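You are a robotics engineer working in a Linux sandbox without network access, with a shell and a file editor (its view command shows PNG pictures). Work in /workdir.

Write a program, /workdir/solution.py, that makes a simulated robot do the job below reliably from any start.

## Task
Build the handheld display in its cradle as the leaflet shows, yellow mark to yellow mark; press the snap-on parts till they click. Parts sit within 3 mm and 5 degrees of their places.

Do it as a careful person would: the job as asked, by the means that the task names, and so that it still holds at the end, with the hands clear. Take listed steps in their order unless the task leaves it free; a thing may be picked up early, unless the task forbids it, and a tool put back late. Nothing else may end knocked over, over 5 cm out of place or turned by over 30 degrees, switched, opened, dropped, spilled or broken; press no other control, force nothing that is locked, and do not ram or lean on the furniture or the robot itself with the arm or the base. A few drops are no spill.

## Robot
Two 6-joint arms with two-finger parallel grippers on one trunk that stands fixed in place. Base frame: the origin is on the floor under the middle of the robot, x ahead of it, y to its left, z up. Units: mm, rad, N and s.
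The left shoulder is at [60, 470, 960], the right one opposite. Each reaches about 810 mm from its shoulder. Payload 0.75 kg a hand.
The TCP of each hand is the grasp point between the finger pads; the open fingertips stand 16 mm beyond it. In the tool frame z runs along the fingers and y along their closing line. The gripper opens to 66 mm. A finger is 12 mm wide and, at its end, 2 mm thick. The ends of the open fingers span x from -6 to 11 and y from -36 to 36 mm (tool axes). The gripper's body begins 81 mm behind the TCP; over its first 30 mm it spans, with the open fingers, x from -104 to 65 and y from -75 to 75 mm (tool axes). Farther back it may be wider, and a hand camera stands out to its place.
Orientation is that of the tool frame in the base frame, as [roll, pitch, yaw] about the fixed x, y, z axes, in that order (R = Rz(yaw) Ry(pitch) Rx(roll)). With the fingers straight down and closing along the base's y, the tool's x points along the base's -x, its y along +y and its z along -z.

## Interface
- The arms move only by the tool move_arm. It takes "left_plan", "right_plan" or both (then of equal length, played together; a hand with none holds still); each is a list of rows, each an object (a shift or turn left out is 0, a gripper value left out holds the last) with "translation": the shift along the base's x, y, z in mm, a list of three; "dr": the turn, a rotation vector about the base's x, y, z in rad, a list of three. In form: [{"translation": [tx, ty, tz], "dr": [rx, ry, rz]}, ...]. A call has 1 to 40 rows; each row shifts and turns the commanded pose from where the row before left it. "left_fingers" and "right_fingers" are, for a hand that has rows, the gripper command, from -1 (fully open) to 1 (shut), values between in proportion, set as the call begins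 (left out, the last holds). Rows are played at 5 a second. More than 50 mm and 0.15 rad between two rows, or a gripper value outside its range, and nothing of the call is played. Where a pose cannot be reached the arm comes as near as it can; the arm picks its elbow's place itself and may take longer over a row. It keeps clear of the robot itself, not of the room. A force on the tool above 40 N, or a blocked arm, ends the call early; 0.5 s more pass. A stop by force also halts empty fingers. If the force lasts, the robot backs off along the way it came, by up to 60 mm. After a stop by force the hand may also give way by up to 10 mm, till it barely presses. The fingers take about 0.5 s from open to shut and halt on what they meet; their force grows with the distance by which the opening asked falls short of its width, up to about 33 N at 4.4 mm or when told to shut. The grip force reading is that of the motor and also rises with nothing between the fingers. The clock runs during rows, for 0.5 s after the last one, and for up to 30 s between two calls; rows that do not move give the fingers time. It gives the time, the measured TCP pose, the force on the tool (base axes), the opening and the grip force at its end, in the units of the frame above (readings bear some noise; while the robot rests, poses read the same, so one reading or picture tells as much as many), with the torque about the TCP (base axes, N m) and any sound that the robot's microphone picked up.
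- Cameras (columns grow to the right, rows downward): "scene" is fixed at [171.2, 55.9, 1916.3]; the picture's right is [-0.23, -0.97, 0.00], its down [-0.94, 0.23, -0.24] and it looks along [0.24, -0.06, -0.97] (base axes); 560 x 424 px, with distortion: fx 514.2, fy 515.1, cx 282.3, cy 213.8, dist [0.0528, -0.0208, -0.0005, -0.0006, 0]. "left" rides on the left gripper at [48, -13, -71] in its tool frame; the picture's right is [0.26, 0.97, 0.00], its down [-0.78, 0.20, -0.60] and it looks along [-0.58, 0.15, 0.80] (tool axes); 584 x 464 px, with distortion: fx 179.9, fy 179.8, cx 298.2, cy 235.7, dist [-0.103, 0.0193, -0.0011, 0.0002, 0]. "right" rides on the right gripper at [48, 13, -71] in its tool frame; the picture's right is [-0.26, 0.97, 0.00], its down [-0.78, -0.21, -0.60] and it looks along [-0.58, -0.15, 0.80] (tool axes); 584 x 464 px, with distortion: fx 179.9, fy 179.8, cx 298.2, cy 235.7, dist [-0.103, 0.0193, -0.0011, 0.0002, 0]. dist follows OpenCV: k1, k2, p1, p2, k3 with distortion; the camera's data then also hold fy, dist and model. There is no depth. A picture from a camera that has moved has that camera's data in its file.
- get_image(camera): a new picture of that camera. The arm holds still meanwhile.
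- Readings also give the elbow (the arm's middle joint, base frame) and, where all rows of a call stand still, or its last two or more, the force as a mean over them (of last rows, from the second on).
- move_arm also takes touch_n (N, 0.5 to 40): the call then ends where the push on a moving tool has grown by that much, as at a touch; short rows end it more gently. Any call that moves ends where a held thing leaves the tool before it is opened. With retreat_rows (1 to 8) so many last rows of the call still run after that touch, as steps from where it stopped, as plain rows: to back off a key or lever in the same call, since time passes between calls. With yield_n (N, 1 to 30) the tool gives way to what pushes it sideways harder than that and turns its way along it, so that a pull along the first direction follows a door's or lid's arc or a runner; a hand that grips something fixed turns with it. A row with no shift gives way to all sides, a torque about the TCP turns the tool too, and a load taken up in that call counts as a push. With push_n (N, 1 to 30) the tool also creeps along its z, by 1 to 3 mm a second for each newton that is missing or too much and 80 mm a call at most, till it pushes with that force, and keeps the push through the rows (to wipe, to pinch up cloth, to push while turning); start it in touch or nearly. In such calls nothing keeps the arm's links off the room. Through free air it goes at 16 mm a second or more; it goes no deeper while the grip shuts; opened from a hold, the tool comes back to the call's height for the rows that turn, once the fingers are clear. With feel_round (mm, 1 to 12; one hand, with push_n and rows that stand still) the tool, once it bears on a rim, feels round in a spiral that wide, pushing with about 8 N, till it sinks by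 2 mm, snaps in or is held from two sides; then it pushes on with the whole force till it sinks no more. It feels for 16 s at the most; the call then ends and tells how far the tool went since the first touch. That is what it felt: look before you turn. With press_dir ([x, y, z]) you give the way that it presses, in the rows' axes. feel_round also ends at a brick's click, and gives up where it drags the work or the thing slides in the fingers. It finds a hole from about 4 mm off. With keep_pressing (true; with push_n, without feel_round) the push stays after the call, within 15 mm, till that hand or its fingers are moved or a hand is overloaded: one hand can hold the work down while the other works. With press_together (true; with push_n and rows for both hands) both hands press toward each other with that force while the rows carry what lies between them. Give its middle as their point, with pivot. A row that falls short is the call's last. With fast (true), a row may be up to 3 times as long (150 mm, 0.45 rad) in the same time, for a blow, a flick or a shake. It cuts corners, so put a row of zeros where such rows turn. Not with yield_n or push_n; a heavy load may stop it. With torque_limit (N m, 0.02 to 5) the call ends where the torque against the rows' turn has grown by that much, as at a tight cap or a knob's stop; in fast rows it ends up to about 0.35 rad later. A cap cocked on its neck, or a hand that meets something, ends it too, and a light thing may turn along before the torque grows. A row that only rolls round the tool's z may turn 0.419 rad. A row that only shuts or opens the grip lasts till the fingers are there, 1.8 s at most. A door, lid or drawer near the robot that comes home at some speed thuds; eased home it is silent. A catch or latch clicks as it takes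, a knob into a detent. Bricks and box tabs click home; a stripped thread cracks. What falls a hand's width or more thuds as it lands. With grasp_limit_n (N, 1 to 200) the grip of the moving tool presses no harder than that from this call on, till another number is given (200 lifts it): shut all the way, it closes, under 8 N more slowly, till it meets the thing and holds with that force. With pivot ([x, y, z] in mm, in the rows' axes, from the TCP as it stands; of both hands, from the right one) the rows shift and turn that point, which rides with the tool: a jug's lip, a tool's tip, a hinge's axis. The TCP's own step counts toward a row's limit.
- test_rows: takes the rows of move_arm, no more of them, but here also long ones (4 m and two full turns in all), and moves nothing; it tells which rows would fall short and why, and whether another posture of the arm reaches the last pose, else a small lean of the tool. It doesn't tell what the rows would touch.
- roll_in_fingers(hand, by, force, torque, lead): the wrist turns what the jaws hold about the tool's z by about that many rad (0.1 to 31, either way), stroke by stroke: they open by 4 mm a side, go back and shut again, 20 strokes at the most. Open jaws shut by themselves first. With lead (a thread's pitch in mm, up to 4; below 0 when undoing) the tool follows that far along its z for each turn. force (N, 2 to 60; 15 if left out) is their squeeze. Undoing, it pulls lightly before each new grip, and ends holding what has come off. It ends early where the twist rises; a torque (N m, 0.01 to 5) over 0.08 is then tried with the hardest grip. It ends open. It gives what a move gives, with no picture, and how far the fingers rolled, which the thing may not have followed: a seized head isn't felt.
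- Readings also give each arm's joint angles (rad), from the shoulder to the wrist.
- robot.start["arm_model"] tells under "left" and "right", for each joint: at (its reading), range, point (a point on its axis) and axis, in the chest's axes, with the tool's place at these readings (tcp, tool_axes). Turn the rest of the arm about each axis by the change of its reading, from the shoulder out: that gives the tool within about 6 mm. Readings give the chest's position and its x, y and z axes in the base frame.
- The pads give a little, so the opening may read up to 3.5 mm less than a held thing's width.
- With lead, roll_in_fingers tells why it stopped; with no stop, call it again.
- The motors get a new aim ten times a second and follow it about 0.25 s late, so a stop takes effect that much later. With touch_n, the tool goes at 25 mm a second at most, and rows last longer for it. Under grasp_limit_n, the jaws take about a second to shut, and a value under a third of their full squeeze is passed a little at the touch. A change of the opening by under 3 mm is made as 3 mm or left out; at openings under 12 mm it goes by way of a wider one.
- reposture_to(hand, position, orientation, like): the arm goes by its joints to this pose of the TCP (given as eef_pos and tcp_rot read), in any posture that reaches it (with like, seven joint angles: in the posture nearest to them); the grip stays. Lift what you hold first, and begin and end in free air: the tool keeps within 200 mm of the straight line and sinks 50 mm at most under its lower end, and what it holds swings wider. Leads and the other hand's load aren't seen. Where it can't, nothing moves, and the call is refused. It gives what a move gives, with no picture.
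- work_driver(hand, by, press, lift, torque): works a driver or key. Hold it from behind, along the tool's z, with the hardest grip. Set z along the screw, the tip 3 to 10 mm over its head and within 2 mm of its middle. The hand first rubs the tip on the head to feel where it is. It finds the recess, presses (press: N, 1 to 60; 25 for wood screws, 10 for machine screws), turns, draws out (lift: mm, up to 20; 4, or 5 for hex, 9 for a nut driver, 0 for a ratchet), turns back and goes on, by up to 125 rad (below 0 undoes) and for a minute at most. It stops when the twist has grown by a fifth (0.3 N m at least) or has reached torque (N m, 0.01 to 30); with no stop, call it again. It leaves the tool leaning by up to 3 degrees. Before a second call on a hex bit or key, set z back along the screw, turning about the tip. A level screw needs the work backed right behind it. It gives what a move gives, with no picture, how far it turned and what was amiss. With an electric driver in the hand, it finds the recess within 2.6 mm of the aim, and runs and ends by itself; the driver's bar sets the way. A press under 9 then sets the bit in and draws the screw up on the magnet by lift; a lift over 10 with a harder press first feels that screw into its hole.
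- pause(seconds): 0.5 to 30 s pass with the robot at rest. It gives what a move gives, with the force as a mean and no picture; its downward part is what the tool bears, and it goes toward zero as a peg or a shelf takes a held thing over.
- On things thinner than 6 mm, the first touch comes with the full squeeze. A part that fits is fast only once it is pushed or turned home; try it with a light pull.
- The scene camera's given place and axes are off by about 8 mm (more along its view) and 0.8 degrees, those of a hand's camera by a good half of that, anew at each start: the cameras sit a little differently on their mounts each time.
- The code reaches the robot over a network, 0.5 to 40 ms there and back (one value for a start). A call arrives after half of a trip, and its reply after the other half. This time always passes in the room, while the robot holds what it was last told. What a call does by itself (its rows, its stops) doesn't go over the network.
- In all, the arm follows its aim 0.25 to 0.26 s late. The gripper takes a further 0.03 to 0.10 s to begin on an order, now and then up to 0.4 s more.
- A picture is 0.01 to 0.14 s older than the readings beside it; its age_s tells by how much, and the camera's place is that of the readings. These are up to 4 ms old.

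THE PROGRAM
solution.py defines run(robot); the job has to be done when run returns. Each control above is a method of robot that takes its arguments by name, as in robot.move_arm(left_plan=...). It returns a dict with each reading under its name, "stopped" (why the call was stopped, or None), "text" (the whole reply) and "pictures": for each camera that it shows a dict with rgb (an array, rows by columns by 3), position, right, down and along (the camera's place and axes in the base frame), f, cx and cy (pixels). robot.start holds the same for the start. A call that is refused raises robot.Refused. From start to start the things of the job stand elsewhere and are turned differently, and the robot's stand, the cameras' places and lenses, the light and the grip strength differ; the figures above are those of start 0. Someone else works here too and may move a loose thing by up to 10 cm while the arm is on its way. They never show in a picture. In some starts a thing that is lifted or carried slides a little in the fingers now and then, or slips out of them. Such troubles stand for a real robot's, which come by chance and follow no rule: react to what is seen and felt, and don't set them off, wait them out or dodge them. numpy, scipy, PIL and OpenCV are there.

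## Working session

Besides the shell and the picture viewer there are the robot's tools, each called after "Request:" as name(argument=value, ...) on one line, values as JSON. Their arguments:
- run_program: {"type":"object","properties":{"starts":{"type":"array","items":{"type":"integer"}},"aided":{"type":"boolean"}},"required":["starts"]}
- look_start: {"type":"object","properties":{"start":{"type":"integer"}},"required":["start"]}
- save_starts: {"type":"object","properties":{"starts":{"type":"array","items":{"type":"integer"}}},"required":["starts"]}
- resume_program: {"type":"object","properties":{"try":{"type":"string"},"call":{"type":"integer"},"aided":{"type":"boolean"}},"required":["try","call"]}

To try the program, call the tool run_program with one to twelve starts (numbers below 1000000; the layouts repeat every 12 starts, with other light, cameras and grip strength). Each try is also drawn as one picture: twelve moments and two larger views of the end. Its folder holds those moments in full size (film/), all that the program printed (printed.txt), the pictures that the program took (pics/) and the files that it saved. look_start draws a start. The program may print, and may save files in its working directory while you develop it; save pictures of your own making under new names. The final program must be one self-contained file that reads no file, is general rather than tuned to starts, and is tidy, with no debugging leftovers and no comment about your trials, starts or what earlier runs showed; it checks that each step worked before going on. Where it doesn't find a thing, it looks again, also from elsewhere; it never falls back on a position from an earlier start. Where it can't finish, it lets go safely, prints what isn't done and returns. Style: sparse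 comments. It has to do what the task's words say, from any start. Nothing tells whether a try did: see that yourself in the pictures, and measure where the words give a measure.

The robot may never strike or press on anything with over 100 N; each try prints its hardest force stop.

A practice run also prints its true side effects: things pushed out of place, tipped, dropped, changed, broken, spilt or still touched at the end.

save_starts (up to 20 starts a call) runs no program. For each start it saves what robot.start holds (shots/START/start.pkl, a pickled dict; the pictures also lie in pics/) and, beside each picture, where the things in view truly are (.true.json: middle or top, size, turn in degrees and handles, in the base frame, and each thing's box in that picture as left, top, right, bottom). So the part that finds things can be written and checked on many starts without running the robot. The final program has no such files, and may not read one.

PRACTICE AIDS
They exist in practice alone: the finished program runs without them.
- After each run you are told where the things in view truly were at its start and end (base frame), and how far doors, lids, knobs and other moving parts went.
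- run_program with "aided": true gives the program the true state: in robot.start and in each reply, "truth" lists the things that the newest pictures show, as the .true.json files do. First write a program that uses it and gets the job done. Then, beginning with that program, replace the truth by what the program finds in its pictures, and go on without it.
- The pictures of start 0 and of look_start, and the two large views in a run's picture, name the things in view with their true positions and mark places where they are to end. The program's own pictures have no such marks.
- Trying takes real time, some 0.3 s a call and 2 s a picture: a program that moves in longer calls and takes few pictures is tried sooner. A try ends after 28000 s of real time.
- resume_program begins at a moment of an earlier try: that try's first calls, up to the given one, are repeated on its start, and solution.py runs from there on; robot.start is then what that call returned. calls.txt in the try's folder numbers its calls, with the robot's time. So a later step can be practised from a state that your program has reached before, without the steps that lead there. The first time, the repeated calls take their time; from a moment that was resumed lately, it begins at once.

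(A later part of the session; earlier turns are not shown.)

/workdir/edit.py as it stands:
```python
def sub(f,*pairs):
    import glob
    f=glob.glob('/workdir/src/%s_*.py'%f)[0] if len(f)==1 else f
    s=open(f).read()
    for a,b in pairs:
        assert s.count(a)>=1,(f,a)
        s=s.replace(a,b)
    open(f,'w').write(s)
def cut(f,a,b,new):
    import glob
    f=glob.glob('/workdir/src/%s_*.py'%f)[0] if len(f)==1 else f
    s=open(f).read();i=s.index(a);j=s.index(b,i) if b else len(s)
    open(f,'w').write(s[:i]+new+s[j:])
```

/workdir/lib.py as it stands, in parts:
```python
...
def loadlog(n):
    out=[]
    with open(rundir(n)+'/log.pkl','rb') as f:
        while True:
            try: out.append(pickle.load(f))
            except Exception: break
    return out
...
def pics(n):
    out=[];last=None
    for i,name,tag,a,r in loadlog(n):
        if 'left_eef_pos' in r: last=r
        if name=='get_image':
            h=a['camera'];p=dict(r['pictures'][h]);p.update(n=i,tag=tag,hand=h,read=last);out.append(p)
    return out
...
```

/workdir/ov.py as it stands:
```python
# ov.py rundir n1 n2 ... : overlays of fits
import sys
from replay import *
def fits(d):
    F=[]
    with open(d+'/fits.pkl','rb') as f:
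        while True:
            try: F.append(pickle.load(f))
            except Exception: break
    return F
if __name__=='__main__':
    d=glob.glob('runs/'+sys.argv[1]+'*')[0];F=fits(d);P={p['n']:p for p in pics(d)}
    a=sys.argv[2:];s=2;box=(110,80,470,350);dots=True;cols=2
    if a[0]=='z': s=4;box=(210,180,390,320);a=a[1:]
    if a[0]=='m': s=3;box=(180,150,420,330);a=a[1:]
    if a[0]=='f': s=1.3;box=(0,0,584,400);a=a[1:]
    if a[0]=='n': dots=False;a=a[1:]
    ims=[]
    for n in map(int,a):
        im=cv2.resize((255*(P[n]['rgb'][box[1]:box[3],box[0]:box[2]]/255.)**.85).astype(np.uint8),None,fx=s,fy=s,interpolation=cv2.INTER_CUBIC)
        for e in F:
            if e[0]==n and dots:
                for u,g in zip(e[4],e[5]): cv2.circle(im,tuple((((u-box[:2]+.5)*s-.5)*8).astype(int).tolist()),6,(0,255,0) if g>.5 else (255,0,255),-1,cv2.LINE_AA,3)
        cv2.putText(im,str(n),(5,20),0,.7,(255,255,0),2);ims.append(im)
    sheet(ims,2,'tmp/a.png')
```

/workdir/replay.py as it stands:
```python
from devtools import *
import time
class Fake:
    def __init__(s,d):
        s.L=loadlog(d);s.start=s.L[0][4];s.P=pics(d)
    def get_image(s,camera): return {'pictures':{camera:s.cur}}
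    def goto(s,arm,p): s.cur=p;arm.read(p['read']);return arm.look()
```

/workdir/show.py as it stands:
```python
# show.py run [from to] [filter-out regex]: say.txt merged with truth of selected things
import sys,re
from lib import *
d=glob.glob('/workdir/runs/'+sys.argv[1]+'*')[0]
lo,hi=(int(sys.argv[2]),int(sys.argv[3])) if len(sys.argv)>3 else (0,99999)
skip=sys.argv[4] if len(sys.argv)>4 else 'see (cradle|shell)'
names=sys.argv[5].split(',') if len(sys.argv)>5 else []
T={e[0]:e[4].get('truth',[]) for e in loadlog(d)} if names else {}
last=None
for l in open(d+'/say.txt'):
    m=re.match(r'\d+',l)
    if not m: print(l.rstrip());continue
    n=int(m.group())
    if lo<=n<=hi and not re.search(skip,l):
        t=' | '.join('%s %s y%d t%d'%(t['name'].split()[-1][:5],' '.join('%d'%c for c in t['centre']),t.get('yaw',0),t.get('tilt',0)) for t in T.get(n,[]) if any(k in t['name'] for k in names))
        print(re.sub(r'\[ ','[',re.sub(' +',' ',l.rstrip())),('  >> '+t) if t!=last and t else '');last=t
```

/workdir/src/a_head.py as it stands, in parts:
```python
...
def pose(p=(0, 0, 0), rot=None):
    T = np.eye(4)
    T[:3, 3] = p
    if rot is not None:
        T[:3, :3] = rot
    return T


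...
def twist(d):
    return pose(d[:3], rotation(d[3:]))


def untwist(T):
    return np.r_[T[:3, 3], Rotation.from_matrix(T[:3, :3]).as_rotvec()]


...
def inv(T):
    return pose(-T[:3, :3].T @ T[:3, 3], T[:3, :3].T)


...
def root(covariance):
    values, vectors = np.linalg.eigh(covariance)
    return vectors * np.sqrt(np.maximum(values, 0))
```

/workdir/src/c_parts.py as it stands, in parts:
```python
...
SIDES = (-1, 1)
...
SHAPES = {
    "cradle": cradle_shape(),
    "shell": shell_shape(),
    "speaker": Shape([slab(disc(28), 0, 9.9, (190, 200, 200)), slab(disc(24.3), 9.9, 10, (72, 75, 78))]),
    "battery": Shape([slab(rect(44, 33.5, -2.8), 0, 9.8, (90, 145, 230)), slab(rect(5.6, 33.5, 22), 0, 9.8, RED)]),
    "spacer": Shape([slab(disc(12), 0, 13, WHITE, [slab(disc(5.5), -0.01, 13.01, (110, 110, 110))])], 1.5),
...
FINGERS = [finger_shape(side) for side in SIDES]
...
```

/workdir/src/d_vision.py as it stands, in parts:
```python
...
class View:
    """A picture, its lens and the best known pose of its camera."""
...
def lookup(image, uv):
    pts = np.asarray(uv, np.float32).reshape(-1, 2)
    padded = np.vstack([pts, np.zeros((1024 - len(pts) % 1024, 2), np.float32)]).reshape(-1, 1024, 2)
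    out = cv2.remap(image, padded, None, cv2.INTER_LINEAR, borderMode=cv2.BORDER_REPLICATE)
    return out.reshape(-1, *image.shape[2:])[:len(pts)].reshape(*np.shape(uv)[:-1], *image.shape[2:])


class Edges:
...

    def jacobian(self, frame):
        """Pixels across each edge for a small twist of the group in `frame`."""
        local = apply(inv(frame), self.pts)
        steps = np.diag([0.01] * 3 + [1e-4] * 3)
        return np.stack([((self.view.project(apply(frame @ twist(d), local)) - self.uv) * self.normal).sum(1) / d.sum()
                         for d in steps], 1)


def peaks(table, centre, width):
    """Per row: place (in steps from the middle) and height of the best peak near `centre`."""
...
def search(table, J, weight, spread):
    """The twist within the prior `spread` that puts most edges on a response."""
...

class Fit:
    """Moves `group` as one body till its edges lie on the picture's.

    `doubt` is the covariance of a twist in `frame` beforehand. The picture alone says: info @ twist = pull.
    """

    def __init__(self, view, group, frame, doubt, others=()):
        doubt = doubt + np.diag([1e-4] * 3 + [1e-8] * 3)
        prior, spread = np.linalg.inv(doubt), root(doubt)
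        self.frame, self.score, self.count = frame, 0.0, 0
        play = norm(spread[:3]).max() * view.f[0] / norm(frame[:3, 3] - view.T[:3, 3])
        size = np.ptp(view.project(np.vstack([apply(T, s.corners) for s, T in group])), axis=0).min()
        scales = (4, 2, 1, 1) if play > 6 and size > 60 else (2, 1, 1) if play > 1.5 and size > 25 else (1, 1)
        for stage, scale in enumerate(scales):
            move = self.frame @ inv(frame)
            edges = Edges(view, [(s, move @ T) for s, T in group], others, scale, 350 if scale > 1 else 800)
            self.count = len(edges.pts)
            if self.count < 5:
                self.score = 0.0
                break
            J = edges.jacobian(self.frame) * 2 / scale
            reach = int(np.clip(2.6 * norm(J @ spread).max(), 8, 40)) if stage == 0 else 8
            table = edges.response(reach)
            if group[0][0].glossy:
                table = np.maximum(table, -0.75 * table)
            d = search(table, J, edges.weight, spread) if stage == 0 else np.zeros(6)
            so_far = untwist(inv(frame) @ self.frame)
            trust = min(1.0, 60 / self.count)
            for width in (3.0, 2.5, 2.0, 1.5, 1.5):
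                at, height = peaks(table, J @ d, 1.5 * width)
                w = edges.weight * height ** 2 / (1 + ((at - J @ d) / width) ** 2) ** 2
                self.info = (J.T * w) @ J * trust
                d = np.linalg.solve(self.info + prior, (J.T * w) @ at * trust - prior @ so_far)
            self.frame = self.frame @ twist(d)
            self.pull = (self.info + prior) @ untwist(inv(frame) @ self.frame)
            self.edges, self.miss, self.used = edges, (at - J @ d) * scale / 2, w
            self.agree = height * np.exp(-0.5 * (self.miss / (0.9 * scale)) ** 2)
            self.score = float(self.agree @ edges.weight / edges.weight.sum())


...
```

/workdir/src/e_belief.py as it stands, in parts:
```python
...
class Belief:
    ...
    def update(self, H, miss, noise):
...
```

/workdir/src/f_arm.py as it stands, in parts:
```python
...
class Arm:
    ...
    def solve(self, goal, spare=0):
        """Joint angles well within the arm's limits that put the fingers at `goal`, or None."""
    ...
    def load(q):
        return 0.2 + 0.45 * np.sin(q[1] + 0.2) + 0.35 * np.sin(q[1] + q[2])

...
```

View /workdir/start0/pics/000_scene.png

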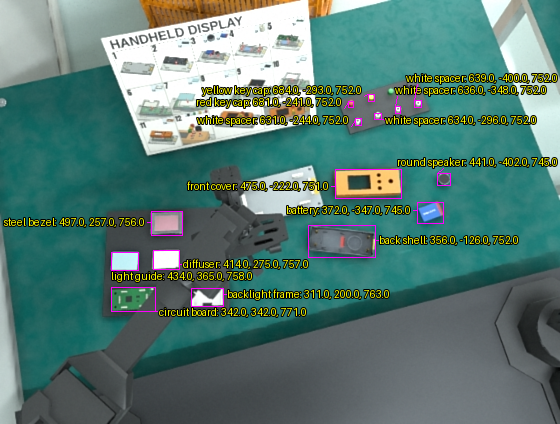

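```bash
cd /workdir; python3 show.py 022 400 442 'nudge|see (cradle|shell)' diffuser,frame; python3 ov.py 022 m 415 417 428 430 442 445
```

```text
407 see board OK 0.70 n340 s7 [0.3 0.6 0.1 -1.2 -2.6 1.1]   >> diffu 496 311 757 y-76 t0 | frame 501 8 776 y-90 t0
407 see frame OK 0.50 n130 s10 [-0.5 -0.5 1.5 0.1 -0.8 1.3] 
407 see light guide OK 0.71 n32 s35 [-1.2 -0.6 -1.4 -13.4 26.3 -19.1] 
407 down [-2.3 -1. 0.9 -20.1 21.7 -8.1] 
410 see board OK 0.65 n334 s23 [-0.6 -1.2 -0. 1.4 -2.3 -0.8]   >> diffu 496 311 757 y-76 t0 | frame 499 10 776 y-90 t0
410 see frame OK 0.57 n139 s10 [0.6 0.2 1.3 0.4 -1. 8.5] 
410 see light guide OK 0.89 n18 s1 [0. -0.1 0.7 2.3 0.2 -1. ] 
410 left [-0. 0. 0.1 0.4 0.1 -0.6] 
410 CHECKPOINT 10 
410 diffuser left [30. 180. 180.] 
415 see diffuser OK 0.95 n78 s3 [-2.2 0.9 0.9 2.3 -0.2 -12.5] 
417 see diffuser OK 0.95 n79 s0 [-0. 0. 0.1 0.2 0.9 1.1] 
426 gripped 39.5 6.2 [-1.8 1.3 5.1]   >> diffu 494 310 758 y-76 t0 | frame 499 10 776 y-90 t0
430 see board OK 0.70 n292 s1 [0.3 -0.2 -0.1 0.9 -0.7 -0.5]   >> diffu 500 10 811 y-90 t0 | frame 499 10 776 y-90 t0
430 see frame NO 0.00 n4 s0 [0. 0. 0. 0. 0. 0.] 
430 see diffuser OK 0.62 n64 s39 [0.1 3.7 0.1 25.1 11.2 1.9] 
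432 see board OK 0.65 n347 s0 [-0. -0.1 -0.1 -0.4 -1.6 -1.3]   >> diffu 501 10 789 y-90 t2 | frame 499 10 776 y-90 t0
432 see frame OK 0.77 n43 s3 [-0. 0. 0.1 -2.3 0.4 5.5] 
432 see diffuser NO 0.09 n36 s0 [0. -0. -0. 0.1 -0.2 0.1] 
432 hover [0.7 1. 11.5 4.5 -2.5 1. ] 
442 see board OK 0.65 n346 s2 [0.3 0.1 -0. 2.2 -1.8 -2. ]   >> diffu 502 8 782 y-89 t1 | frame 499 9 776 y-89 t1
442 see frame OK 0.72 n67 s13 [-0.2 -0.8 1.2 -3.7 0.2 5.6] 
442 see diffuser OK 0.41 n32 s1 [0.1 -0.2 0.1 1. 0.4 4.9] 
442 down [-1.2 -0.1 5. 5.5 10.8 2. ] Traceback (most recent call last):
  File "/workdir/ov.py", line 20, in <module>
    im=cv2.resize((255*(P[n]['rgb'][box[1]:box[3],box[0]:box[2]]/255.)**.85).astype(np.uint8),None,fx=s,fy=s,interpolation=cv2.INTER_CUBIC)
                        ~^^^
KeyError: 428
```

```bash
cd /workdir; python3 ov.py 022 m 415 417 410 430 432 442
```

```text
(no output)
```

View /workdir/tmp/a.png

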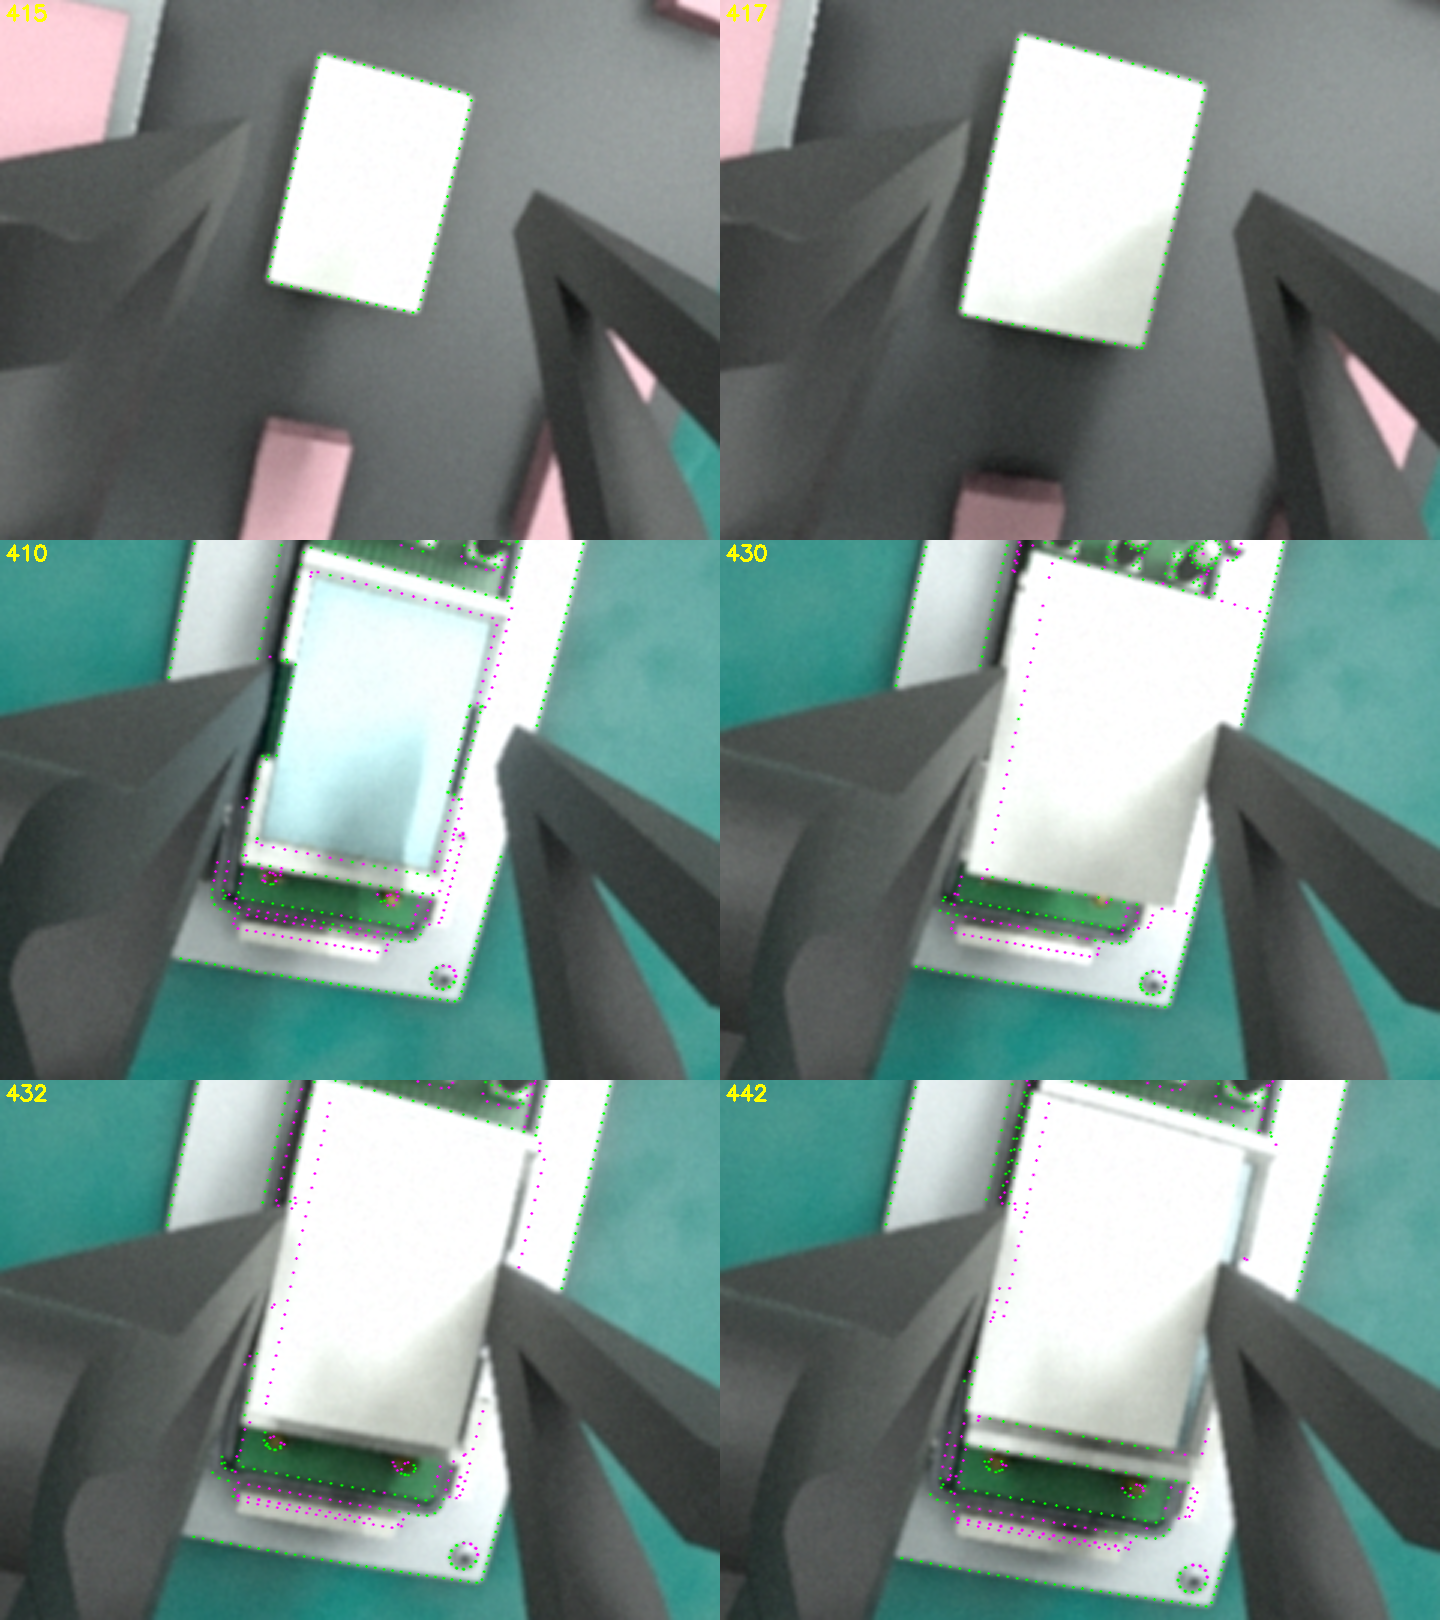

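```bash
cd /workdir; cat replay.py devtools.py | head -80; cat lib.py | head -60; python3 ov.py 022 z 407 410; python3 - <<'E'
from replay import *
P={p['n']:p for p in pics('runs/022_start109')}
im=P[417]['rgb']
np.set_printoptions(linewidth=200)
print(im[170,255:275,1]); print(im[180,325:345,1]); print(im[250:272,290,1])
E
```

```text
from devtools import *
import time
class Fake:
    def __init__(s,d):
        s.L=loadlog(d);s.start=s.L[0][4];s.P=pics(d)
    def get_image(s,camera): return {'pictures':{camera:s.cur}}
    def goto(s,arm,p): s.cur=p;arm.read(p['read']);return arm.look()
from lib import *
import os
def load(*names,extra=''):
    g={}
    for n in names:
        f=glob.glob('/workdir/src/%s_*.py'%n)[0]
        exec(compile(open(f).read(),f,'exec'),g)
    return g
def overlay(view,fits,s=3,box=None,gamma=0.8,pad=25):
    pts=[(f.edges.view.project(f.edges.pts) if 0 else f.edges.uv,f.edges.normal,f.miss,f.agree) for f in fits if f.count>=5]
    A=np.vstack([p[0] for p in pts]) if pts else np.array([[0,0],[583,463]])
    if box is None: box=(*np.maximum(A.min(0)-pad,0).astype(int),*np.minimum(A.max(0)+pad,view.size).astype(int))
    im=crop(view.rgb.astype(np.uint8),*box,s,gamma,0).copy()
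    for uv,n,m,a in pts:
        for u,nn,mm,aa in zip(uv,n,m,a):
            p=((u-box[:2]+.5)*s-.5)
            cv2.circle(im,tuple((p*8).astype(int).tolist()),8,(0,255,0) if aa>.5 else (255,255,0) if aa>.25 else (255,0,255),-1,cv2.LINE_AA,3)
    return im
def render(G,view,scene,box=(0,0,584,464),s=1):
    xs=box[0]+(np.arange(int((box[2]-box[0])*s))+.5)/s-.5; ys=box[1]+(np.arange(int((box[3]-box[1])*s))+.5)/s-.5
    uv=np.stack(np.meshgrid(xs,ys),-1)
    d,c,o=G['cast'](scene,view.T[:3,3],view.rays(uv).reshape(-1,3))
    return c.reshape(len(ys),len(xs),3).clip(0,255).astype(np.uint8)
def rectify(G,view,T,z,x0,x1,y0,y1,s=6,gamma=0.8,grid=10):
    xs=np.arange(x0,x1,1/s);ys=np.arange(y1,y0,-1/s)
    X,Y=np.meshgrid(xs,ys);P=G['apply'](T,np.stack([X,Y,np.full(X.shape,z)],-1))
    uv=view.project(P).astype(np.float32)
    im=cv2.remap(view.rgb,uv,None,cv2.INTER_CUBIC).clip(0,255)
    im=(255*(im/255)**gamma).astype(np.uint8)
    for x in range(int(np.ceil(x0/grid))*grid,int(x1)+1,grid):
        for y in range(int(np.ceil(y0/grid))*grid,int(y1)+1,grid): cv2.circle(im,(int(round((x-x0)*s)),int(round((y1-y)*s))),1,(255,0,255),-1)
        cv2.putText(im,str(x),(int((x-x0)*s)-8,10),0,.35,(255,255,0))
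    for y in range(int(np.ceil(y0/grid))*grid,int(y1)+1,grid): cv2.putText(im,str(y),(0,int((y1-y)*s)+4),0,.35,(255,255,0))
    return im
def dimfit(G,build,D,free,obs,iters=4,prior=1.5,first=(4,2,1,1),verbose=True):
    """obs: dicts with view, frame, spread, key, arg; build(D,arg)->[(shape,T in frame)]; obs with equal key share frame"""
    D=dict(D);D0=dict(D);inv=G['inv']
    for o in obs: o.setdefault('frame0',o['frame'].copy())
    for it in range(iters):
        cache={}
        def B(name,arg):
            k=(name,repr(arg))
            if k not in cache: cache[k]=build(D if name is None else dict(D,**{name:D[name]+1e-3}),arg)
            return cache[k]
        acc={}
        for o in obs:
            arg=o.get('arg');grp=B(None,arg)
            fresh='fit' not in o
            f=G['Fit'](o['view'],[(s,o['frame']@T) for s,T in grp],o['frame'],o['spread'] if fresh else np.minimum(o['spread'],[1,1,1,.01,.01,.01]),o.get('others',()),first if fresh else (1,1))
            o['fit']=f
            if f.count<10 or f.score<o.get('min',0.25): continue
            o['frame']=f.frame
            e=f.edges;J=e.jacobian(f.frame);Jp=np.zeros((len(J),len(free)))
            def px(g):
                P=np.zeros((len(J),3))
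                for i,(s,T) in enumerate(g):
                    k=e.source[:,0]==i
                    if len(s.pts)!=len(grp[i][0].pts): return None
                    P[k]=G['apply'](f.frame@T,s.pts[e.source[k,1]])
                return (o['view'].project(P)*e.normal).sum(1)
            p0=px(grp)
            for j,n in enumerate(free):
                p=px(B(n,arg))
                if p is not None and np.abs(p-p0).max()<0.1: Jp[:,j]=(p-p0)/1e-3
            A=np.c_[J,Jp];w=f.used*0.5
            r=f.miss+J@G['untwist'](inv(o['frame0'])@f.frame)
            a=acc.setdefault(o.get('key',id(o)),[np.diag(np.r_[1/np.array(o['spread'])**2,np.zeros(len(free))]),0])
            a[0]=a[0]+(A.T*w)@A;a[1]=a[1]+(A.T*w)@r
        H=np.eye(len(free))/prior**2;b=np.array([D0[n]-D[n] for n in free])/prior**2
        for Hk,bk in acc.values():
            S=Hk[6:,:6]@np.linalg.inv(Hk[:6,:6]);H=H+Hk[6:,6:]-S@Hk[:6,6:];b=b+bk[6:]-S@bk[:6]
        d=np.linalg.solve(H,b) if free else [];sd=np.sqrt(np.diag(np.linalg.inv(H))) if free else []
        for n,x in zip(free,d): D[n]+=float(np.clip(x,-1.5,1.5))
import numpy as np, cv2, json, pickle
from scipy.spatial.transform import Rotation as Rot
def loadcam(p):
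    d=json.load(open(p.replace('.png','.json')))
    d['rgb']=cv2.imread(p)[:,:,::-1].copy()
    return d
def KD(c):
    return np.array([[c['f'],0,c['cx']],[0,c['fy'],c['cy']],[0,0,1.]]),np.array(c['dist'],float)
def camR(c):
    return np.array([c['right'],c['down'],c['along']],float).T
def ray(c,uv):
    K,D=KD(c)
    p=cv2.undistortPointsIter(np.array(uv,float).reshape(-1,1,2),K,D,None,None,(cv2.TERM_CRITERIA_COUNT,50,0)).reshape(-1,2)
    return np.c_[p,np.ones(len(p))]@camR(c).T
def onz(c,uv,z):
    r=ray(c,uv);o=np.array(c['position'])
    return o+r*((z-o[2])/r[:,2])[:,None]
def proj(c,P):
    K,D=KD(c)
    q=(np.array(P,float).reshape(-1,3)-np.array(c['position']))@camR(c)
    return cv2.projectPoints(q,np.zeros(3),np.zeros(3),K,D)[0].reshape(-1,2)
import glob
def rundir(n):
    return sorted(glob.glob('/workdir/runs/%03d_*'%n))[0] if isinstance(n,int) else n
def loadlog(n):
    out=[]
    with open(rundir(n)+'/log.pkl','rb') as f:
        while True:
            try: out.append(pickle.load(f))
            except Exception: break
    return out
def Rm(rpy): return Rot.from_euler('xyz',rpy).as_matrix()
def sheet(ims,cols,path,scale=1):
    ims=[cv2.resize(i,None,fx=scale,fy=scale,interpolation=cv2.INTER_CUBIC) if scale!=1 else i for i in ims]
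    h=max(i.shape[0] for i in ims);w=max(i.shape[1] for i in ims)
    rows=(len(ims)+cols-1)//cols
    o=np.zeros((rows*h,cols*w,3),np.uint8)
    for k,i in enumerate(ims): o[k//cols*h:k//cols*h+i.shape[0],k%cols*w:k%cols*w+i.shape[1]]=i
    cv2.imwrite(path,o[:,:,::-1])
def plot(panels,path,W=1500,H=170):
    cols=[(0,0,200),(200,0,0),(0,140,0),(0,140,200),(160,0,160),(90,90,90)]
    out=[]
    for P in panels:
        im=np.full((H,W,3),255,np.uint8)
        P=[np.array(s,float) for s in P]; P=[np.c_[np.arange(len(s)),s] if s.ndim==1 else s for s in P]
        A=np.vstack(P);lo=np.nanmin(A,0);hi=np.nanmax(A,0)+1e-9
        f=lambda s:np.c_[50+(s[:,0]-lo[0])/(hi[0]-lo[0])*(W-60),H-8-(s[:,1]-lo[1])/(hi[1]-lo[1])*(H-16)]
        st=10**np.floor(np.log10((hi[1]-lo[1])/2.0));st*= 1 if (hi[1]-lo[1])/st<8 else 2 if (hi[1]-lo[1])/st<14 else 5
        for v in np.arange(np.ceil(lo[1]/st)*st,hi[1],st):
            y=int(f(np.array([[0,v]]))[0,1]);cv2.line(im,(50,y),(W,y),(220,220,220));cv2.putText(im,'%g'%round(v,4),(2,y+4),0,0.4,(0,0,0))
        for s,c in zip(P,cols):
            q=f(s).astype(np.int32);cv2.polylines(im,[q],False,c,1,cv2.LINE_AA)
            for x in q: cv2.circle(im,tuple(map(int,x)),1,c,-1)
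        im[-1]=0;out.append(im)
    cv2.imwrite(path,np.vstack(out))
def pics(n):
    out=[];last=None
    for i,name,tag,a,r in loadlog(n):
        if 'left_eef_pos' in r: last=r
        if name=='get_image':
[97 95 94 94 93 96 95 94 94 94 93 93 90 87 85 83 80 77 76 77]
[255 255 254 253 254 255 254 255 255 253 254 255 255 255 255 247 193 141 122 125]
[242 239 242 237 233 232 231 232 231 204 130  52  28  30  32  35  38  36  38  42  43  44]
```

View /workdir/tmp/a.png

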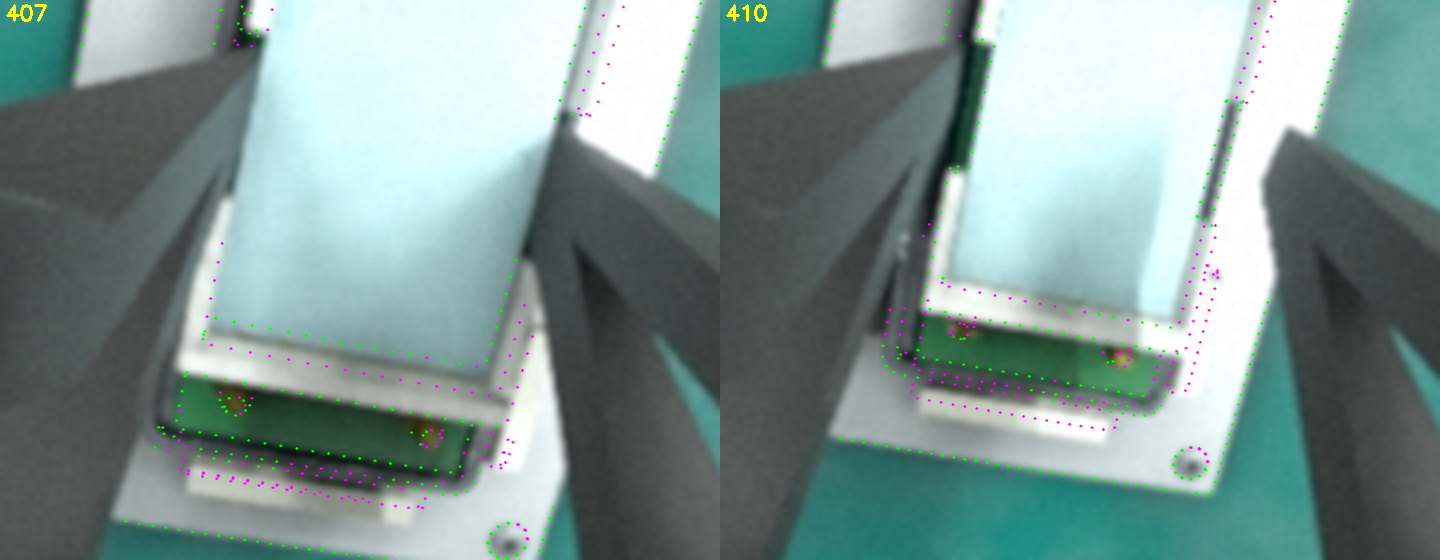

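```bash
cd /workdir; cp -r src tmp/src_v1; python3 - <<'E'
from edit import *
sub('d',('''    def jacobian(self, frame):''','''    def bleed(self):
        """Which way, and how much, each edge is pushed by a bright side that is overexposed."""
        behind, ahead = (lookup(self.view.rgb, self.uv + side * 2.5 * self.normal).mean(1) for side in SIDES)
        return np.clip((behind - ahead) / 60, -1, 1) * np.clip((np.maximum(behind, ahead) - 225) / 25, 0.25, 1)

    def jacobian(self, frame):'''))
cut('d','''            d = search(table, J''','''            self.agree =''','''            d = np.r_[search(table, J, edges.weight, spread) if stage == 0 else np.zeros(6), BLEED]
            J, belief = np.c_[J, edges.bleed() / scale], block_diag(prior, BLEED ** -2)
            expected = np.r_[-untwist(inv(frame) @ self.frame), BLEED]
            for width in (3.0, 2.5, 2.0, 1.5, 1.5):
                at, height = peaks(table, J @ d, 1.5 * width)
                w = edges.weight * height ** 2 / (1 + ((at - J @ d) / width) ** 2) ** 2 * min(1.0, 60 / self.count)
                info = (J.T * w) @ J
                d = np.linalg.solve(info + belief, (J.T * w) @ at + belief @ expected)
            self.frame = self.frame @ twist(d[:6])
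            self.info = info[:6, :6] - np.outer(info[6, :6], info[6, :6]) / (info[6, 6] + belief[6, 6])
            self.pull = (self.info + prior) @ untwist(inv(frame) @ self.frame)
            self.edges, self.miss, self.bled = edges, (at - J @ d) * scale / 2, d[6]
''')
sub('d',('''        prior, spread = np.linalg.inv(doubt), root(doubt)''','''        prior, spread = np.linalg.inv(doubt), root(doubt)'''),
 ('class Fit:\n','BLEED = 0.8\n\n\nclass Fit:\n'))
E
cat > t20.py <<'E'
# refit logged fits with the present Fit: bleed values
import sys
from replay import *
from ov import fits
G=load(*'abcdefg');globals().update({k:G[k] for k in ('View','Fit','SHAPES','FINGERS','pose','untwist','inv')})
np.set_printoptions(precision=1,suppress=True,linewidth=200)
for r in sys.argv[1:]:
    d=glob.glob('runs/'+r+'*')[0];P={p['n']:p for p in pics(d)};F=fits(d);R={}
    for n,side,kind,ok,uv,ag,VT,fr,hand,op in F:
        if not ok or len(R.get((side,kind),[]))>5: continue
        v=View(P[n]);v.T=VT
        oth=[(SHAPES[e[2]],e[7]) for e in F if e[0]==n and e[2]!=kind]+[(s,hand@pose((0,k*op/2,0))) for k,s in zip((-1,1),FINGERS)]
        f=Fit(v,[(SHAPES[kind],fr)],fr,np.diag([.5,.5,1.5,.005,.005,.005])**2,oth)
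        if f.count>20: R.setdefault((side,kind),[]).append((f.bled,untwist(inv(fr)@f.frame)[2],f.score))
    for k,v in R.items(): print(r,k,'bled',np.array(v)[:,0],'dz',np.array(v)[:,1],'score %.2f'%np.mean(v,0)[2])
E
python3 t20.py 020_start108 020_start109 021
```

```text
020_start108 ('left', 'cradle') bled [0.6 0.9 0.6 0.7 0.8 0.7] dz [-0.2 -0.2 -0.2 -0.3 -0.3 -0.6] score 0.64
020_start108 ('right', 'cradle') bled [0.6 0.7 0.6 0.7 0.9 0.6] dz [-0.3 -0.3 -0.3 -0.3 -0.5 -0.4] score 0.67
020_start108 ('right', 'shell') bled [1.  0.8 0.7 0.6 0.7 0.7] dz [0.1 0.1 0.1 0.1 0.1 0.2] score 0.54
020_start108 ('right', 'speaker') bled [0.3 0.3 0.1 0.1 0.3 0.2] dz [0.9 1.2 1.2 1.1 1.1 1.1] score 0.81
020_start108 ('right', 'battery') bled [0.9 0.8] dz [-0.2 -0.2] score 0.86
020_start109 ('left', 'cradle') bled [0.9 0.6 0.5 0.7 0.9 0.4] dz [-0.5 -0.3 -0.2 -0.3 -0.3 -0.3] score 0.65
020_start109 ('right', 'cradle') bled [1.2 0.9 1.1 1.  1.1 0.9] dz [-0.3 -0.2 -0.3 -0.3 -0.3 -0.2] score 0.64
020_start109 ('right', 'shell') bled [0.9 0.8 0.8 0.7 0.6 0.8] dz [0.1 0.3 0.1 0.1 0.1 0.1] score 0.51
020_start109 ('right', 'speaker') bled [0.8 0.7 0.5 0.4 0.6 0.6] dz [1.1 1.1 1.1 0.9 0.9 0.8] score 0.73
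020_start109 ('right', 'battery') bled [0.9 0.8 0.6 0.9 1.  0.9] dz [-0.1 -0.1 -0.1 -0.2 -0.1 -0.1] score 0.75
020_start109 ('right', 'spacer') bled [2.1 1.7] dz [0.6 0.7] score 0.88
021 ('right', 'spacer') bled [2.  1.6 0.8 1.5 2.1 1.5] dz [0.7 0.9 0.4 1.3 0.4 0.7] score 0.80
021 ('right', 'cradle') bled [0.7 1.  0.7 0.5 0.8 0.9] dz [-0.3 -0.3 -0.1 -0.1 -0.2 -0.3] score 0.68
021 ('right', 'shell') bled [0.5 0.8 0.7 1.4 0.9 0.5] dz [0.2 0.4 0.1 0.9 0.1 0.3] score 0.45
021 ('left', 'board') bled [0.5 0.4 0.7 0.7 0.5 0.4] dz [-0.1 -0.2 -0.   0.  -0.1  0.3] score 0.66
021 ('left', 'cradle') bled [0.6 0.7 0.5 0.6 0.9 0.7] dz [-0.3 -0.4 -0.1 -0.2 -0.5 -0.4] score 0.73
021 ('left', 'shell') bled [0.8 0.8 1.  0.6 0.8 0.7] dz [0.2 0.4 1.  0.3 0.2 0.1] score 0.48
021 ('left', 'frame') bled [0.9 1.2 1.6 1.3 1.1] dz [-1.  -1.2 -1.8 -1.6 -0.1] score 0.60
```

```bash
cd /workdir; python3 - <<'E'
from lib import *
L=loadlog('runs/022_start109')
seen={}
for e in L:
    for t in e[4].get('truth',[]):
        k=(t['name'],t['centre'][2])
        if k not in seen and t['name']!='diffuser': seen[k]=1;print(e[0],{a:b for a,b in t.items() if a!='box'})
import json,glob
for f in sorted(glob.glob('shots/1/*true.json')+glob.glob('shots/1/pics/*scene*true.json')):
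    for t in json.load(open(f)) if isinstance(json.load(open(f)),list) else json.load(open(f)).get('things',[]): print({a:b for a,b in t.items() if a!='box'})
    break
E
```

```text
0 {'name': 'back shell', 'centre': [500.0, -11.0, 762.0], 'size': [150.0, 58.0, 24.0], 'yaw': -90.0, 'tilt': 0, 'foot_top_z': [750.0, 774.0]}
0 {'name': 'round speaker', 'centre': [500.0, -41.0, 759.0], 'size': [28.0, 28.0, 10.0], 'yaw': -73.0, 'tilt': 0, 'foot_top_z': [754.0, 764.0]}
0 {'name': 'white spacer', 'centre': [516.0, 50.0, 760.0], 'size': [12.0, 12.0, 13.0], 'yaw': -96.0, 'tilt': 0, 'foot_top_z': [754.0, 767.0]}
0 {'name': 'circuit board', 'centre': [501.0, -11.0, 781.0], 'size': [137.0, 46.0, 29.0], 'yaw': -90.0, 'tilt': 0, 'foot_top_z': [767.0, 796.0]}
0 {'name': 'light guide', 'centre': [474.0, 400.0, 758.0], 'size': [58.0, 40.0, 3.0], 'yaw': -79.0, 'tilt': 0, 'foot_top_z': [757.0, 760.0]}
0 {'name': 'black screen', 'centre': [518.0, 221.0, 758.0], 'size': [58.0, 40.0, 2.0], 'yaw': -73.0, 'tilt': 0, 'foot_top_z': [757.0, 759.0]}
0 {'name': 'battery', 'centre': [500.0, 9.0, 760.0], 'size': [50.0, 34.0, 10.0], 'yaw': -90.0, 'tilt': 0, 'foot_top_z': [755.0, 765.0]}
0 {'name': 'backlight frame', 'centre': [500.0, 9.0, 776.0], 'size': [68.0, 46.0, 12.0], 'yaw': -91.0, 'tilt': 0, 'foot_top_z': [770.0, 782.0]}
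0 {'name': 'steel bezel', 'centre': [578.0, 331.0, 756.0], 'size': [72.0, 50.0, 5.0], 'yaw': -76.0, 'tilt': 0, 'foot_top_z': [753.0, 758.0]}
0 {'name': 'front cover', 'centre': [525.0, -208.0, 751.0], 'size': [150.0, 58.0, 22.0], 'yaw': -97.0, 'tilt': 0, 'foot_top_z': [740.0, 762.0]}
0 {'name': 'red key cap', 'centre': [674.0, -213.0, 752.0], 'size': [13.0, 13.0, 12.0], 'yaw': -87.0, 'tilt': 0, 'foot_top_z': [746.0, 758.0]}
0 {'name': 'yellow key cap', 'centre': [677.0, -265.0, 752.0], 'size': [13.0, 13.0, 12.0], 'yaw': -86.0, 'tilt': 0, 'foot_top_z': [746.0, 758.0]}
379 {'name': 'light guide', 'centre': [473.0, 400.0, 759.0], 'size': [58.0, 40.0, 3.0], 'yaw': -79.0, 'tilt': 0, 'foot_top_z': [757.0, 760.0]}
380 {'name': 'light guide', 'centre': [471.0, 400.0, 823.0], 'size': [58.0, 40.0, 3.0], 'yaw': -79.0, 'tilt': 0, 'foot_top_z': [822.0, 825.0]}
381 {'name': 'light guide', 'centre': [499.0, 11.0, 820.0], 'size': [58.0, 40.0, 3.0], 'yaw': -91.0, 'tilt': 1, 'foot_top_z': [818.0, 822.0]}
382 {'name': 'light guide', 'centre': [500.0, 10.0, 810.0], 'size': [58.0, 40.0, 3.0], 'yaw': -91.0, 'tilt': 0, 'foot_top_z': [808.0, 811.0]}
384 {'name': 'light guide', 'centre': [500.0, 11.0, 788.0], 'size': [58.0, 40.0, 3.0], 'yaw': -91.0, 'tilt': 1, 'foot_top_z': [787.0, 790.0]}
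387 {'name': 'light guide', 'centre': [501.0, 8.0, 787.0], 'size': [58.0, 40.0, 3.0], 'yaw': -90.0, 'tilt': 0, 'foot_top_z': [785.0, 788.0]}
388 {'name': 'light guide', 'centre': [500.0, 8.0, 785.0], 'size': [58.0, 40.0, 3.0], 'yaw': -90.0, 'tilt': 0, 'foot_top_z': [783.0, 786.0]}
389 {'name': 'light guide', 'centre': [501.0, 10.0, 783.0], 'size': [58.0, 40.0, 3.0], 'yaw': -91.0, 'tilt': 0, 'foot_top_z': [781.0, 785.0]}
390 {'name': 'light guide', 'centre': [501.0, 10.0, 782.0], 'size': [58.0, 40.0, 3.0], 'yaw': -91.0, 'tilt': 0, 'foot_top_z': [781.0, 784.0]}
391 {'name': 'light guide', 'centre': [501.0, 9.0, 781.0], 'size': [58.0, 40.0, 3.0], 'yaw': -90.0, 'tilt': 0, 'foot_top_z': [779.0, 783.0]}
392 {'name': 'light guide', 'centre': [500.0, 9.0, 777.0], 'size': [58.0, 40.0, 3.0], 'yaw': -90.0, 'tilt': 0, 'foot_top_z': [776.0, 779.0]}
395 {'name': 'light guide', 'centre': [501.0, 8.0, 802.0], 'size': [58.0, 40.0, 3.0], 'yaw': -90.0, 'tilt': 0, 'foot_top_z': [800.0, 804.0]}
396 {'name': 'light guide', 'centre': [502.0, 7.0, 794.0], 'size': [58.0, 40.0, 3.0], 'yaw': -90.0, 'tilt': 0, 'foot_top_z': [792.0, 795.0]}
401 {'name': 'light guide', 'centre': [500.0, 9.0, 784.0], 'size': [58.0, 40.0, 3.0], 'yaw': -90.0, 'tilt': 1, 'foot_top_z': [782.0, 786.0]}
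402 {'name': 'light guide', 'centre': [499.0, 10.0, 780.0], 'size': [58.0, 40.0, 3.0], 'yaw': -90.0, 'tilt': 1, 'foot_top_z': [778.0, 782.0]}
403 {'name': 'light guide', 'centre': [502.0, 8.0, 779.0], 'size': [58.0, 40.0, 3.0], 'yaw': -90.0, 'tilt': 1, 'foot_top_z': [777.0, 781.0]}
{'name': 'back shell', 'centre': [367.0, -188.0, 752.0], 'size': [150.0, 58.0, 24.0], 'yaw': -75.0, 'tilt': 0, 'foot_top_z': [740.0, 764.0]}
{'name': 'round speaker', 'centre': [514.0, -385.0, 745.0], 'size': [28.0, 28.0, 10.0], 'yaw': -105.0, 'tilt': 0, 'foot_top_z': [740.0, 750.0]}
{'name': 'white spacer', 'centre': [628.0, -217.0, 752.0], 'size': [12.0, 12.0, 13.0], 'yaw': -86.0, 'tilt': 0, 'foot_top_z': [746.0, 759.0]}
{'name': 'white spacer', 'centre': [631.0, -269.0, 752.0], 'size': [12.0, 12.0, 13.0], 'yaw': -86.0, 'tilt': 0, 'foot_top_z': [746.0, 759.0]}
{'name': 'white spacer', 'centre': [634.0, -320.0, 752.0], 'size': [12.0, 12.0, 13.0], 'yaw': -86.0, 'tilt': 0, 'foot_top_z': [746.0, 759.0]}
{'name': 'white spacer', 'centre': [637.0, -372.0, 752.0], 'size': [12.0, 12.0, 13.0], 'yaw': -86.0, 'tilt': 0, 'foot_top_z': [746.0, 759.0]}
{'name': 'circuit board', 'centre': [401.0, 339.0, 771.0], 'size': [137.0, 46.0, 29.0], 'yaw': -74.0, 'tilt': 0, 'foot_top_z': [757.0, 786.0]}
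{'name': 'light guide', 'centre': [474.0, 400.0, 758.0], 'size': [58.0, 40.0, 3.0], 'yaw': -79.0, 'tilt': 0, 'foot_top_z': [757.0, 760.0]}
{'name': 'diffuser', 'centre': [496.0, 311.0, 757.0], 'size': [58.0, 40.0, 1.0], 'yaw': -76.0, 'tilt': 0, 'foot_top_z': [757.0, 758.0]}
{'name': 'black screen', 'centre': [518.0, 221.0, 758.0], 'size': [58.0, 40.0, 2.0], 'yaw': -73.0, 'tilt': 0, 'foot_top_z': [757.0, 759.0]}
{'name': 'battery', 'centre': [462.0, -358.0, 745.0], 'size': [50.0, 34.0, 10.0], 'yaw': -94.0, 'tilt': 0, 'foot_top_z': [740.0, 750.0]}
{'name': 'backlight frame', 'centre': [436.0, 198.0, 763.0], 'size': [68.0, 46.0, 12.0], 'yaw': -76.0, 'tilt': 0, 'foot_top_z': [757.0, 769.0]}
{'name': 'steel bezel', 'centre': [578.0, 331.0, 756.0], 'size': [72.0, 50.0, 5.0], 'yaw': -76.0, 'tilt': 0, 'foot_top_z': [753.0, 758.0]}
{'name': 'front cover', 'centre': [525.0, -208.0, 751.0], 'size': [150.0, 58.0, 22.0], 'yaw': -97.0, 'tilt': 0, 'foot_top_z': [740.0, 762.0]}
{'name': 'red key cap', 'centre': [677.0, -213.0, 752.0], 'size': [13.0, 13.0, 12.0], 'yaw': -86.0, 'tilt': 0, 'foot_top_z': [746.0, 758.0]}
{'name': 'yellow key cap', 'centre': [681.0, -265.0, 752.0], 'size': [13.0, 13.0, 12.0], 'yaw': -86.0, 'tilt': 0, 'foot_top_z': [746.0, 758.0]}
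```

```bash
cd /workdir; cat > t21.py <<'E'
# heights of things over the cradle, by loose refits
import sys
from replay import *
from ov import fits
G=load(*'abcdefg');globals().update({k:G[k] for k in ('View','Fit','SHAPES','FINGERS','pose','untwist','inv')})
np.set_printoptions(precision=1,suppress=True,linewidth=200)
for r in sys.argv[1:]:
    d=glob.glob('runs/'+r+'*')[0];P={p['n']:p for p in pics(d)};F=fits(d)
    for N in sorted({e[0] for e in F}):
        E=[e for e in F if e[0]==N]
        if not any(e[2]=='board' for e in E) or not any(e[2]=='cradle' for e in E): continue
        out={}
        for n,side,kind,ok,uv,ag,VT,fr,hand,op in E:
            if kind not in ('cradle','shell','board','frame'): continue
            v=View(P[n]);v.T=E[0][6]
            oth=[(SHAPES[e[2]],e[7]) for e in E if e[2]!=kind]+[(s,hand@pose((0,k*op/2,0))) for k,s in zip((-1,1),FINGERS)]
            f=Fit(v,[(SHAPES[kind],fr)],fr,np.diag([.7,.7,2,.005,.005,.005])**2,oth)
            if f.count>40: out[kind]=f.frame
        print(N,'op %.0f h %.0f'%(op,hand[2,3]),*('%s %s'%(k,(inv(out['cradle'])@T)[:3,3]) for k,T in out.items() if k!='cradle'))
E
python3 t21.py 021 022 | head -40
```

```text
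317 op 45 h 816 shell [-0.5  0.6 11.3] board [ 0.4 -0.2 63.4]
319 op 45 h 799 board [-0.3  2.1 46.3]
329 op 45 h 781 shell [-0.1 -1.2 12.1] board [-0.  -0.3 28.2]
332 op 52 h 805 shell [-0.4  2.4 12.9] board [-0.1 -0.2 28.4]
350 op 45 h 826 shell [-2.4 -0.5 14.1] board [-0.3 -0.3 28.4] frame [-19.3   0.5  62.2]
352 op 45 h 805 shell [-0.4 -0.3 11.5] board [-0.4 -0.2 28.2] frame [-19.   -0.4  41.1]
363 op 45 h 793 shell [ 0.4  0.1 11.4] board [ 1.   0.3 28. ] frame [-18.8   0.8  29.4]
366 op 54 h 809 shell [ 0.4  0.2 11.2] board [ 1.   0.2 28. ] frame [-19.7   0.3  29.4]
383 op 39 h 822 shell [ 0.3  0.1 12.2] board [ 1.   0.2 28.4]
385 op 39 h 801 shell [ 0.3  0.1 11.8] board [ 0.8  0.3 28.2]
394 op 39 h 789 shell [ 0.3  0.1 11.6] board [ 0.6  0.3 28.3] frame [-19.    0.6  31.7]
397 op 39 h 806 shell [ 0.3  0.2 11.9] board [ 0.4 -0.5 28.4]
407 op 40 h 788 shell [ 0.5  0.5 11.6] board [ 1.   0.7 28.2] frame [-18.7   0.9  31.2]
410 op 46 h 814 shell [ 0.3 -0.4 12.1] board [ 0.  -1.4 28.1] frame [-20.2  -1.   33.1]
430 op 40 h 824 shell [ 0.4 -0.6 12.1] board [ 0.1 -1.5 28.4]
432 op 40 h 802 shell [ 0.2 -0.3 11.7] board [-0.1 -1.3 28.1] frame [-20.4  -1.2  31.9]
442 op 40 h 795 shell [ 0.5 -0.4 11.7] board [ 0.3 -1.4 28.2] frame [-19.6  -0.6  31.6]
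445 op 40 h 804 shell [ 0.4 -0.3 11.7] board [ 0.2 -1.  28.3]
456 op 40 h 796 shell [ 0.2  0.  11.7] board [ 0.3 -0.  28.1] frame [-19.7   1.2  31.6]
459 op 40 h 804 shell [ 0.3  0.1 11.9] board [ 0.2  0.1 28.1]
468 op 40 h 795 shell [ 0.5  0.3 11.7] board [ 0.4  0.3 28.1] frame [-19.6   1.1  31.5]
471 op 40 h 801 shell [ 0.3  0.4 11.7] board [ 0.2  0.5 28.2] frame [-20.    1.   31.9]
476 op 40 h 796 shell [ 0.4  0.5 11.8] board [ 0.5  0.6 28.1] frame [-19.4   2.2  31.4]
479 op 40 h 804 shell [ 0.4  0.4 11.9] board [ 0.5  0.5 28.4]
490 op 40 h 795 shell [ 0.3  0.7 11.6] board [ 0.6  0.9 28. ] frame [-19.2   1.6  31.3]
```

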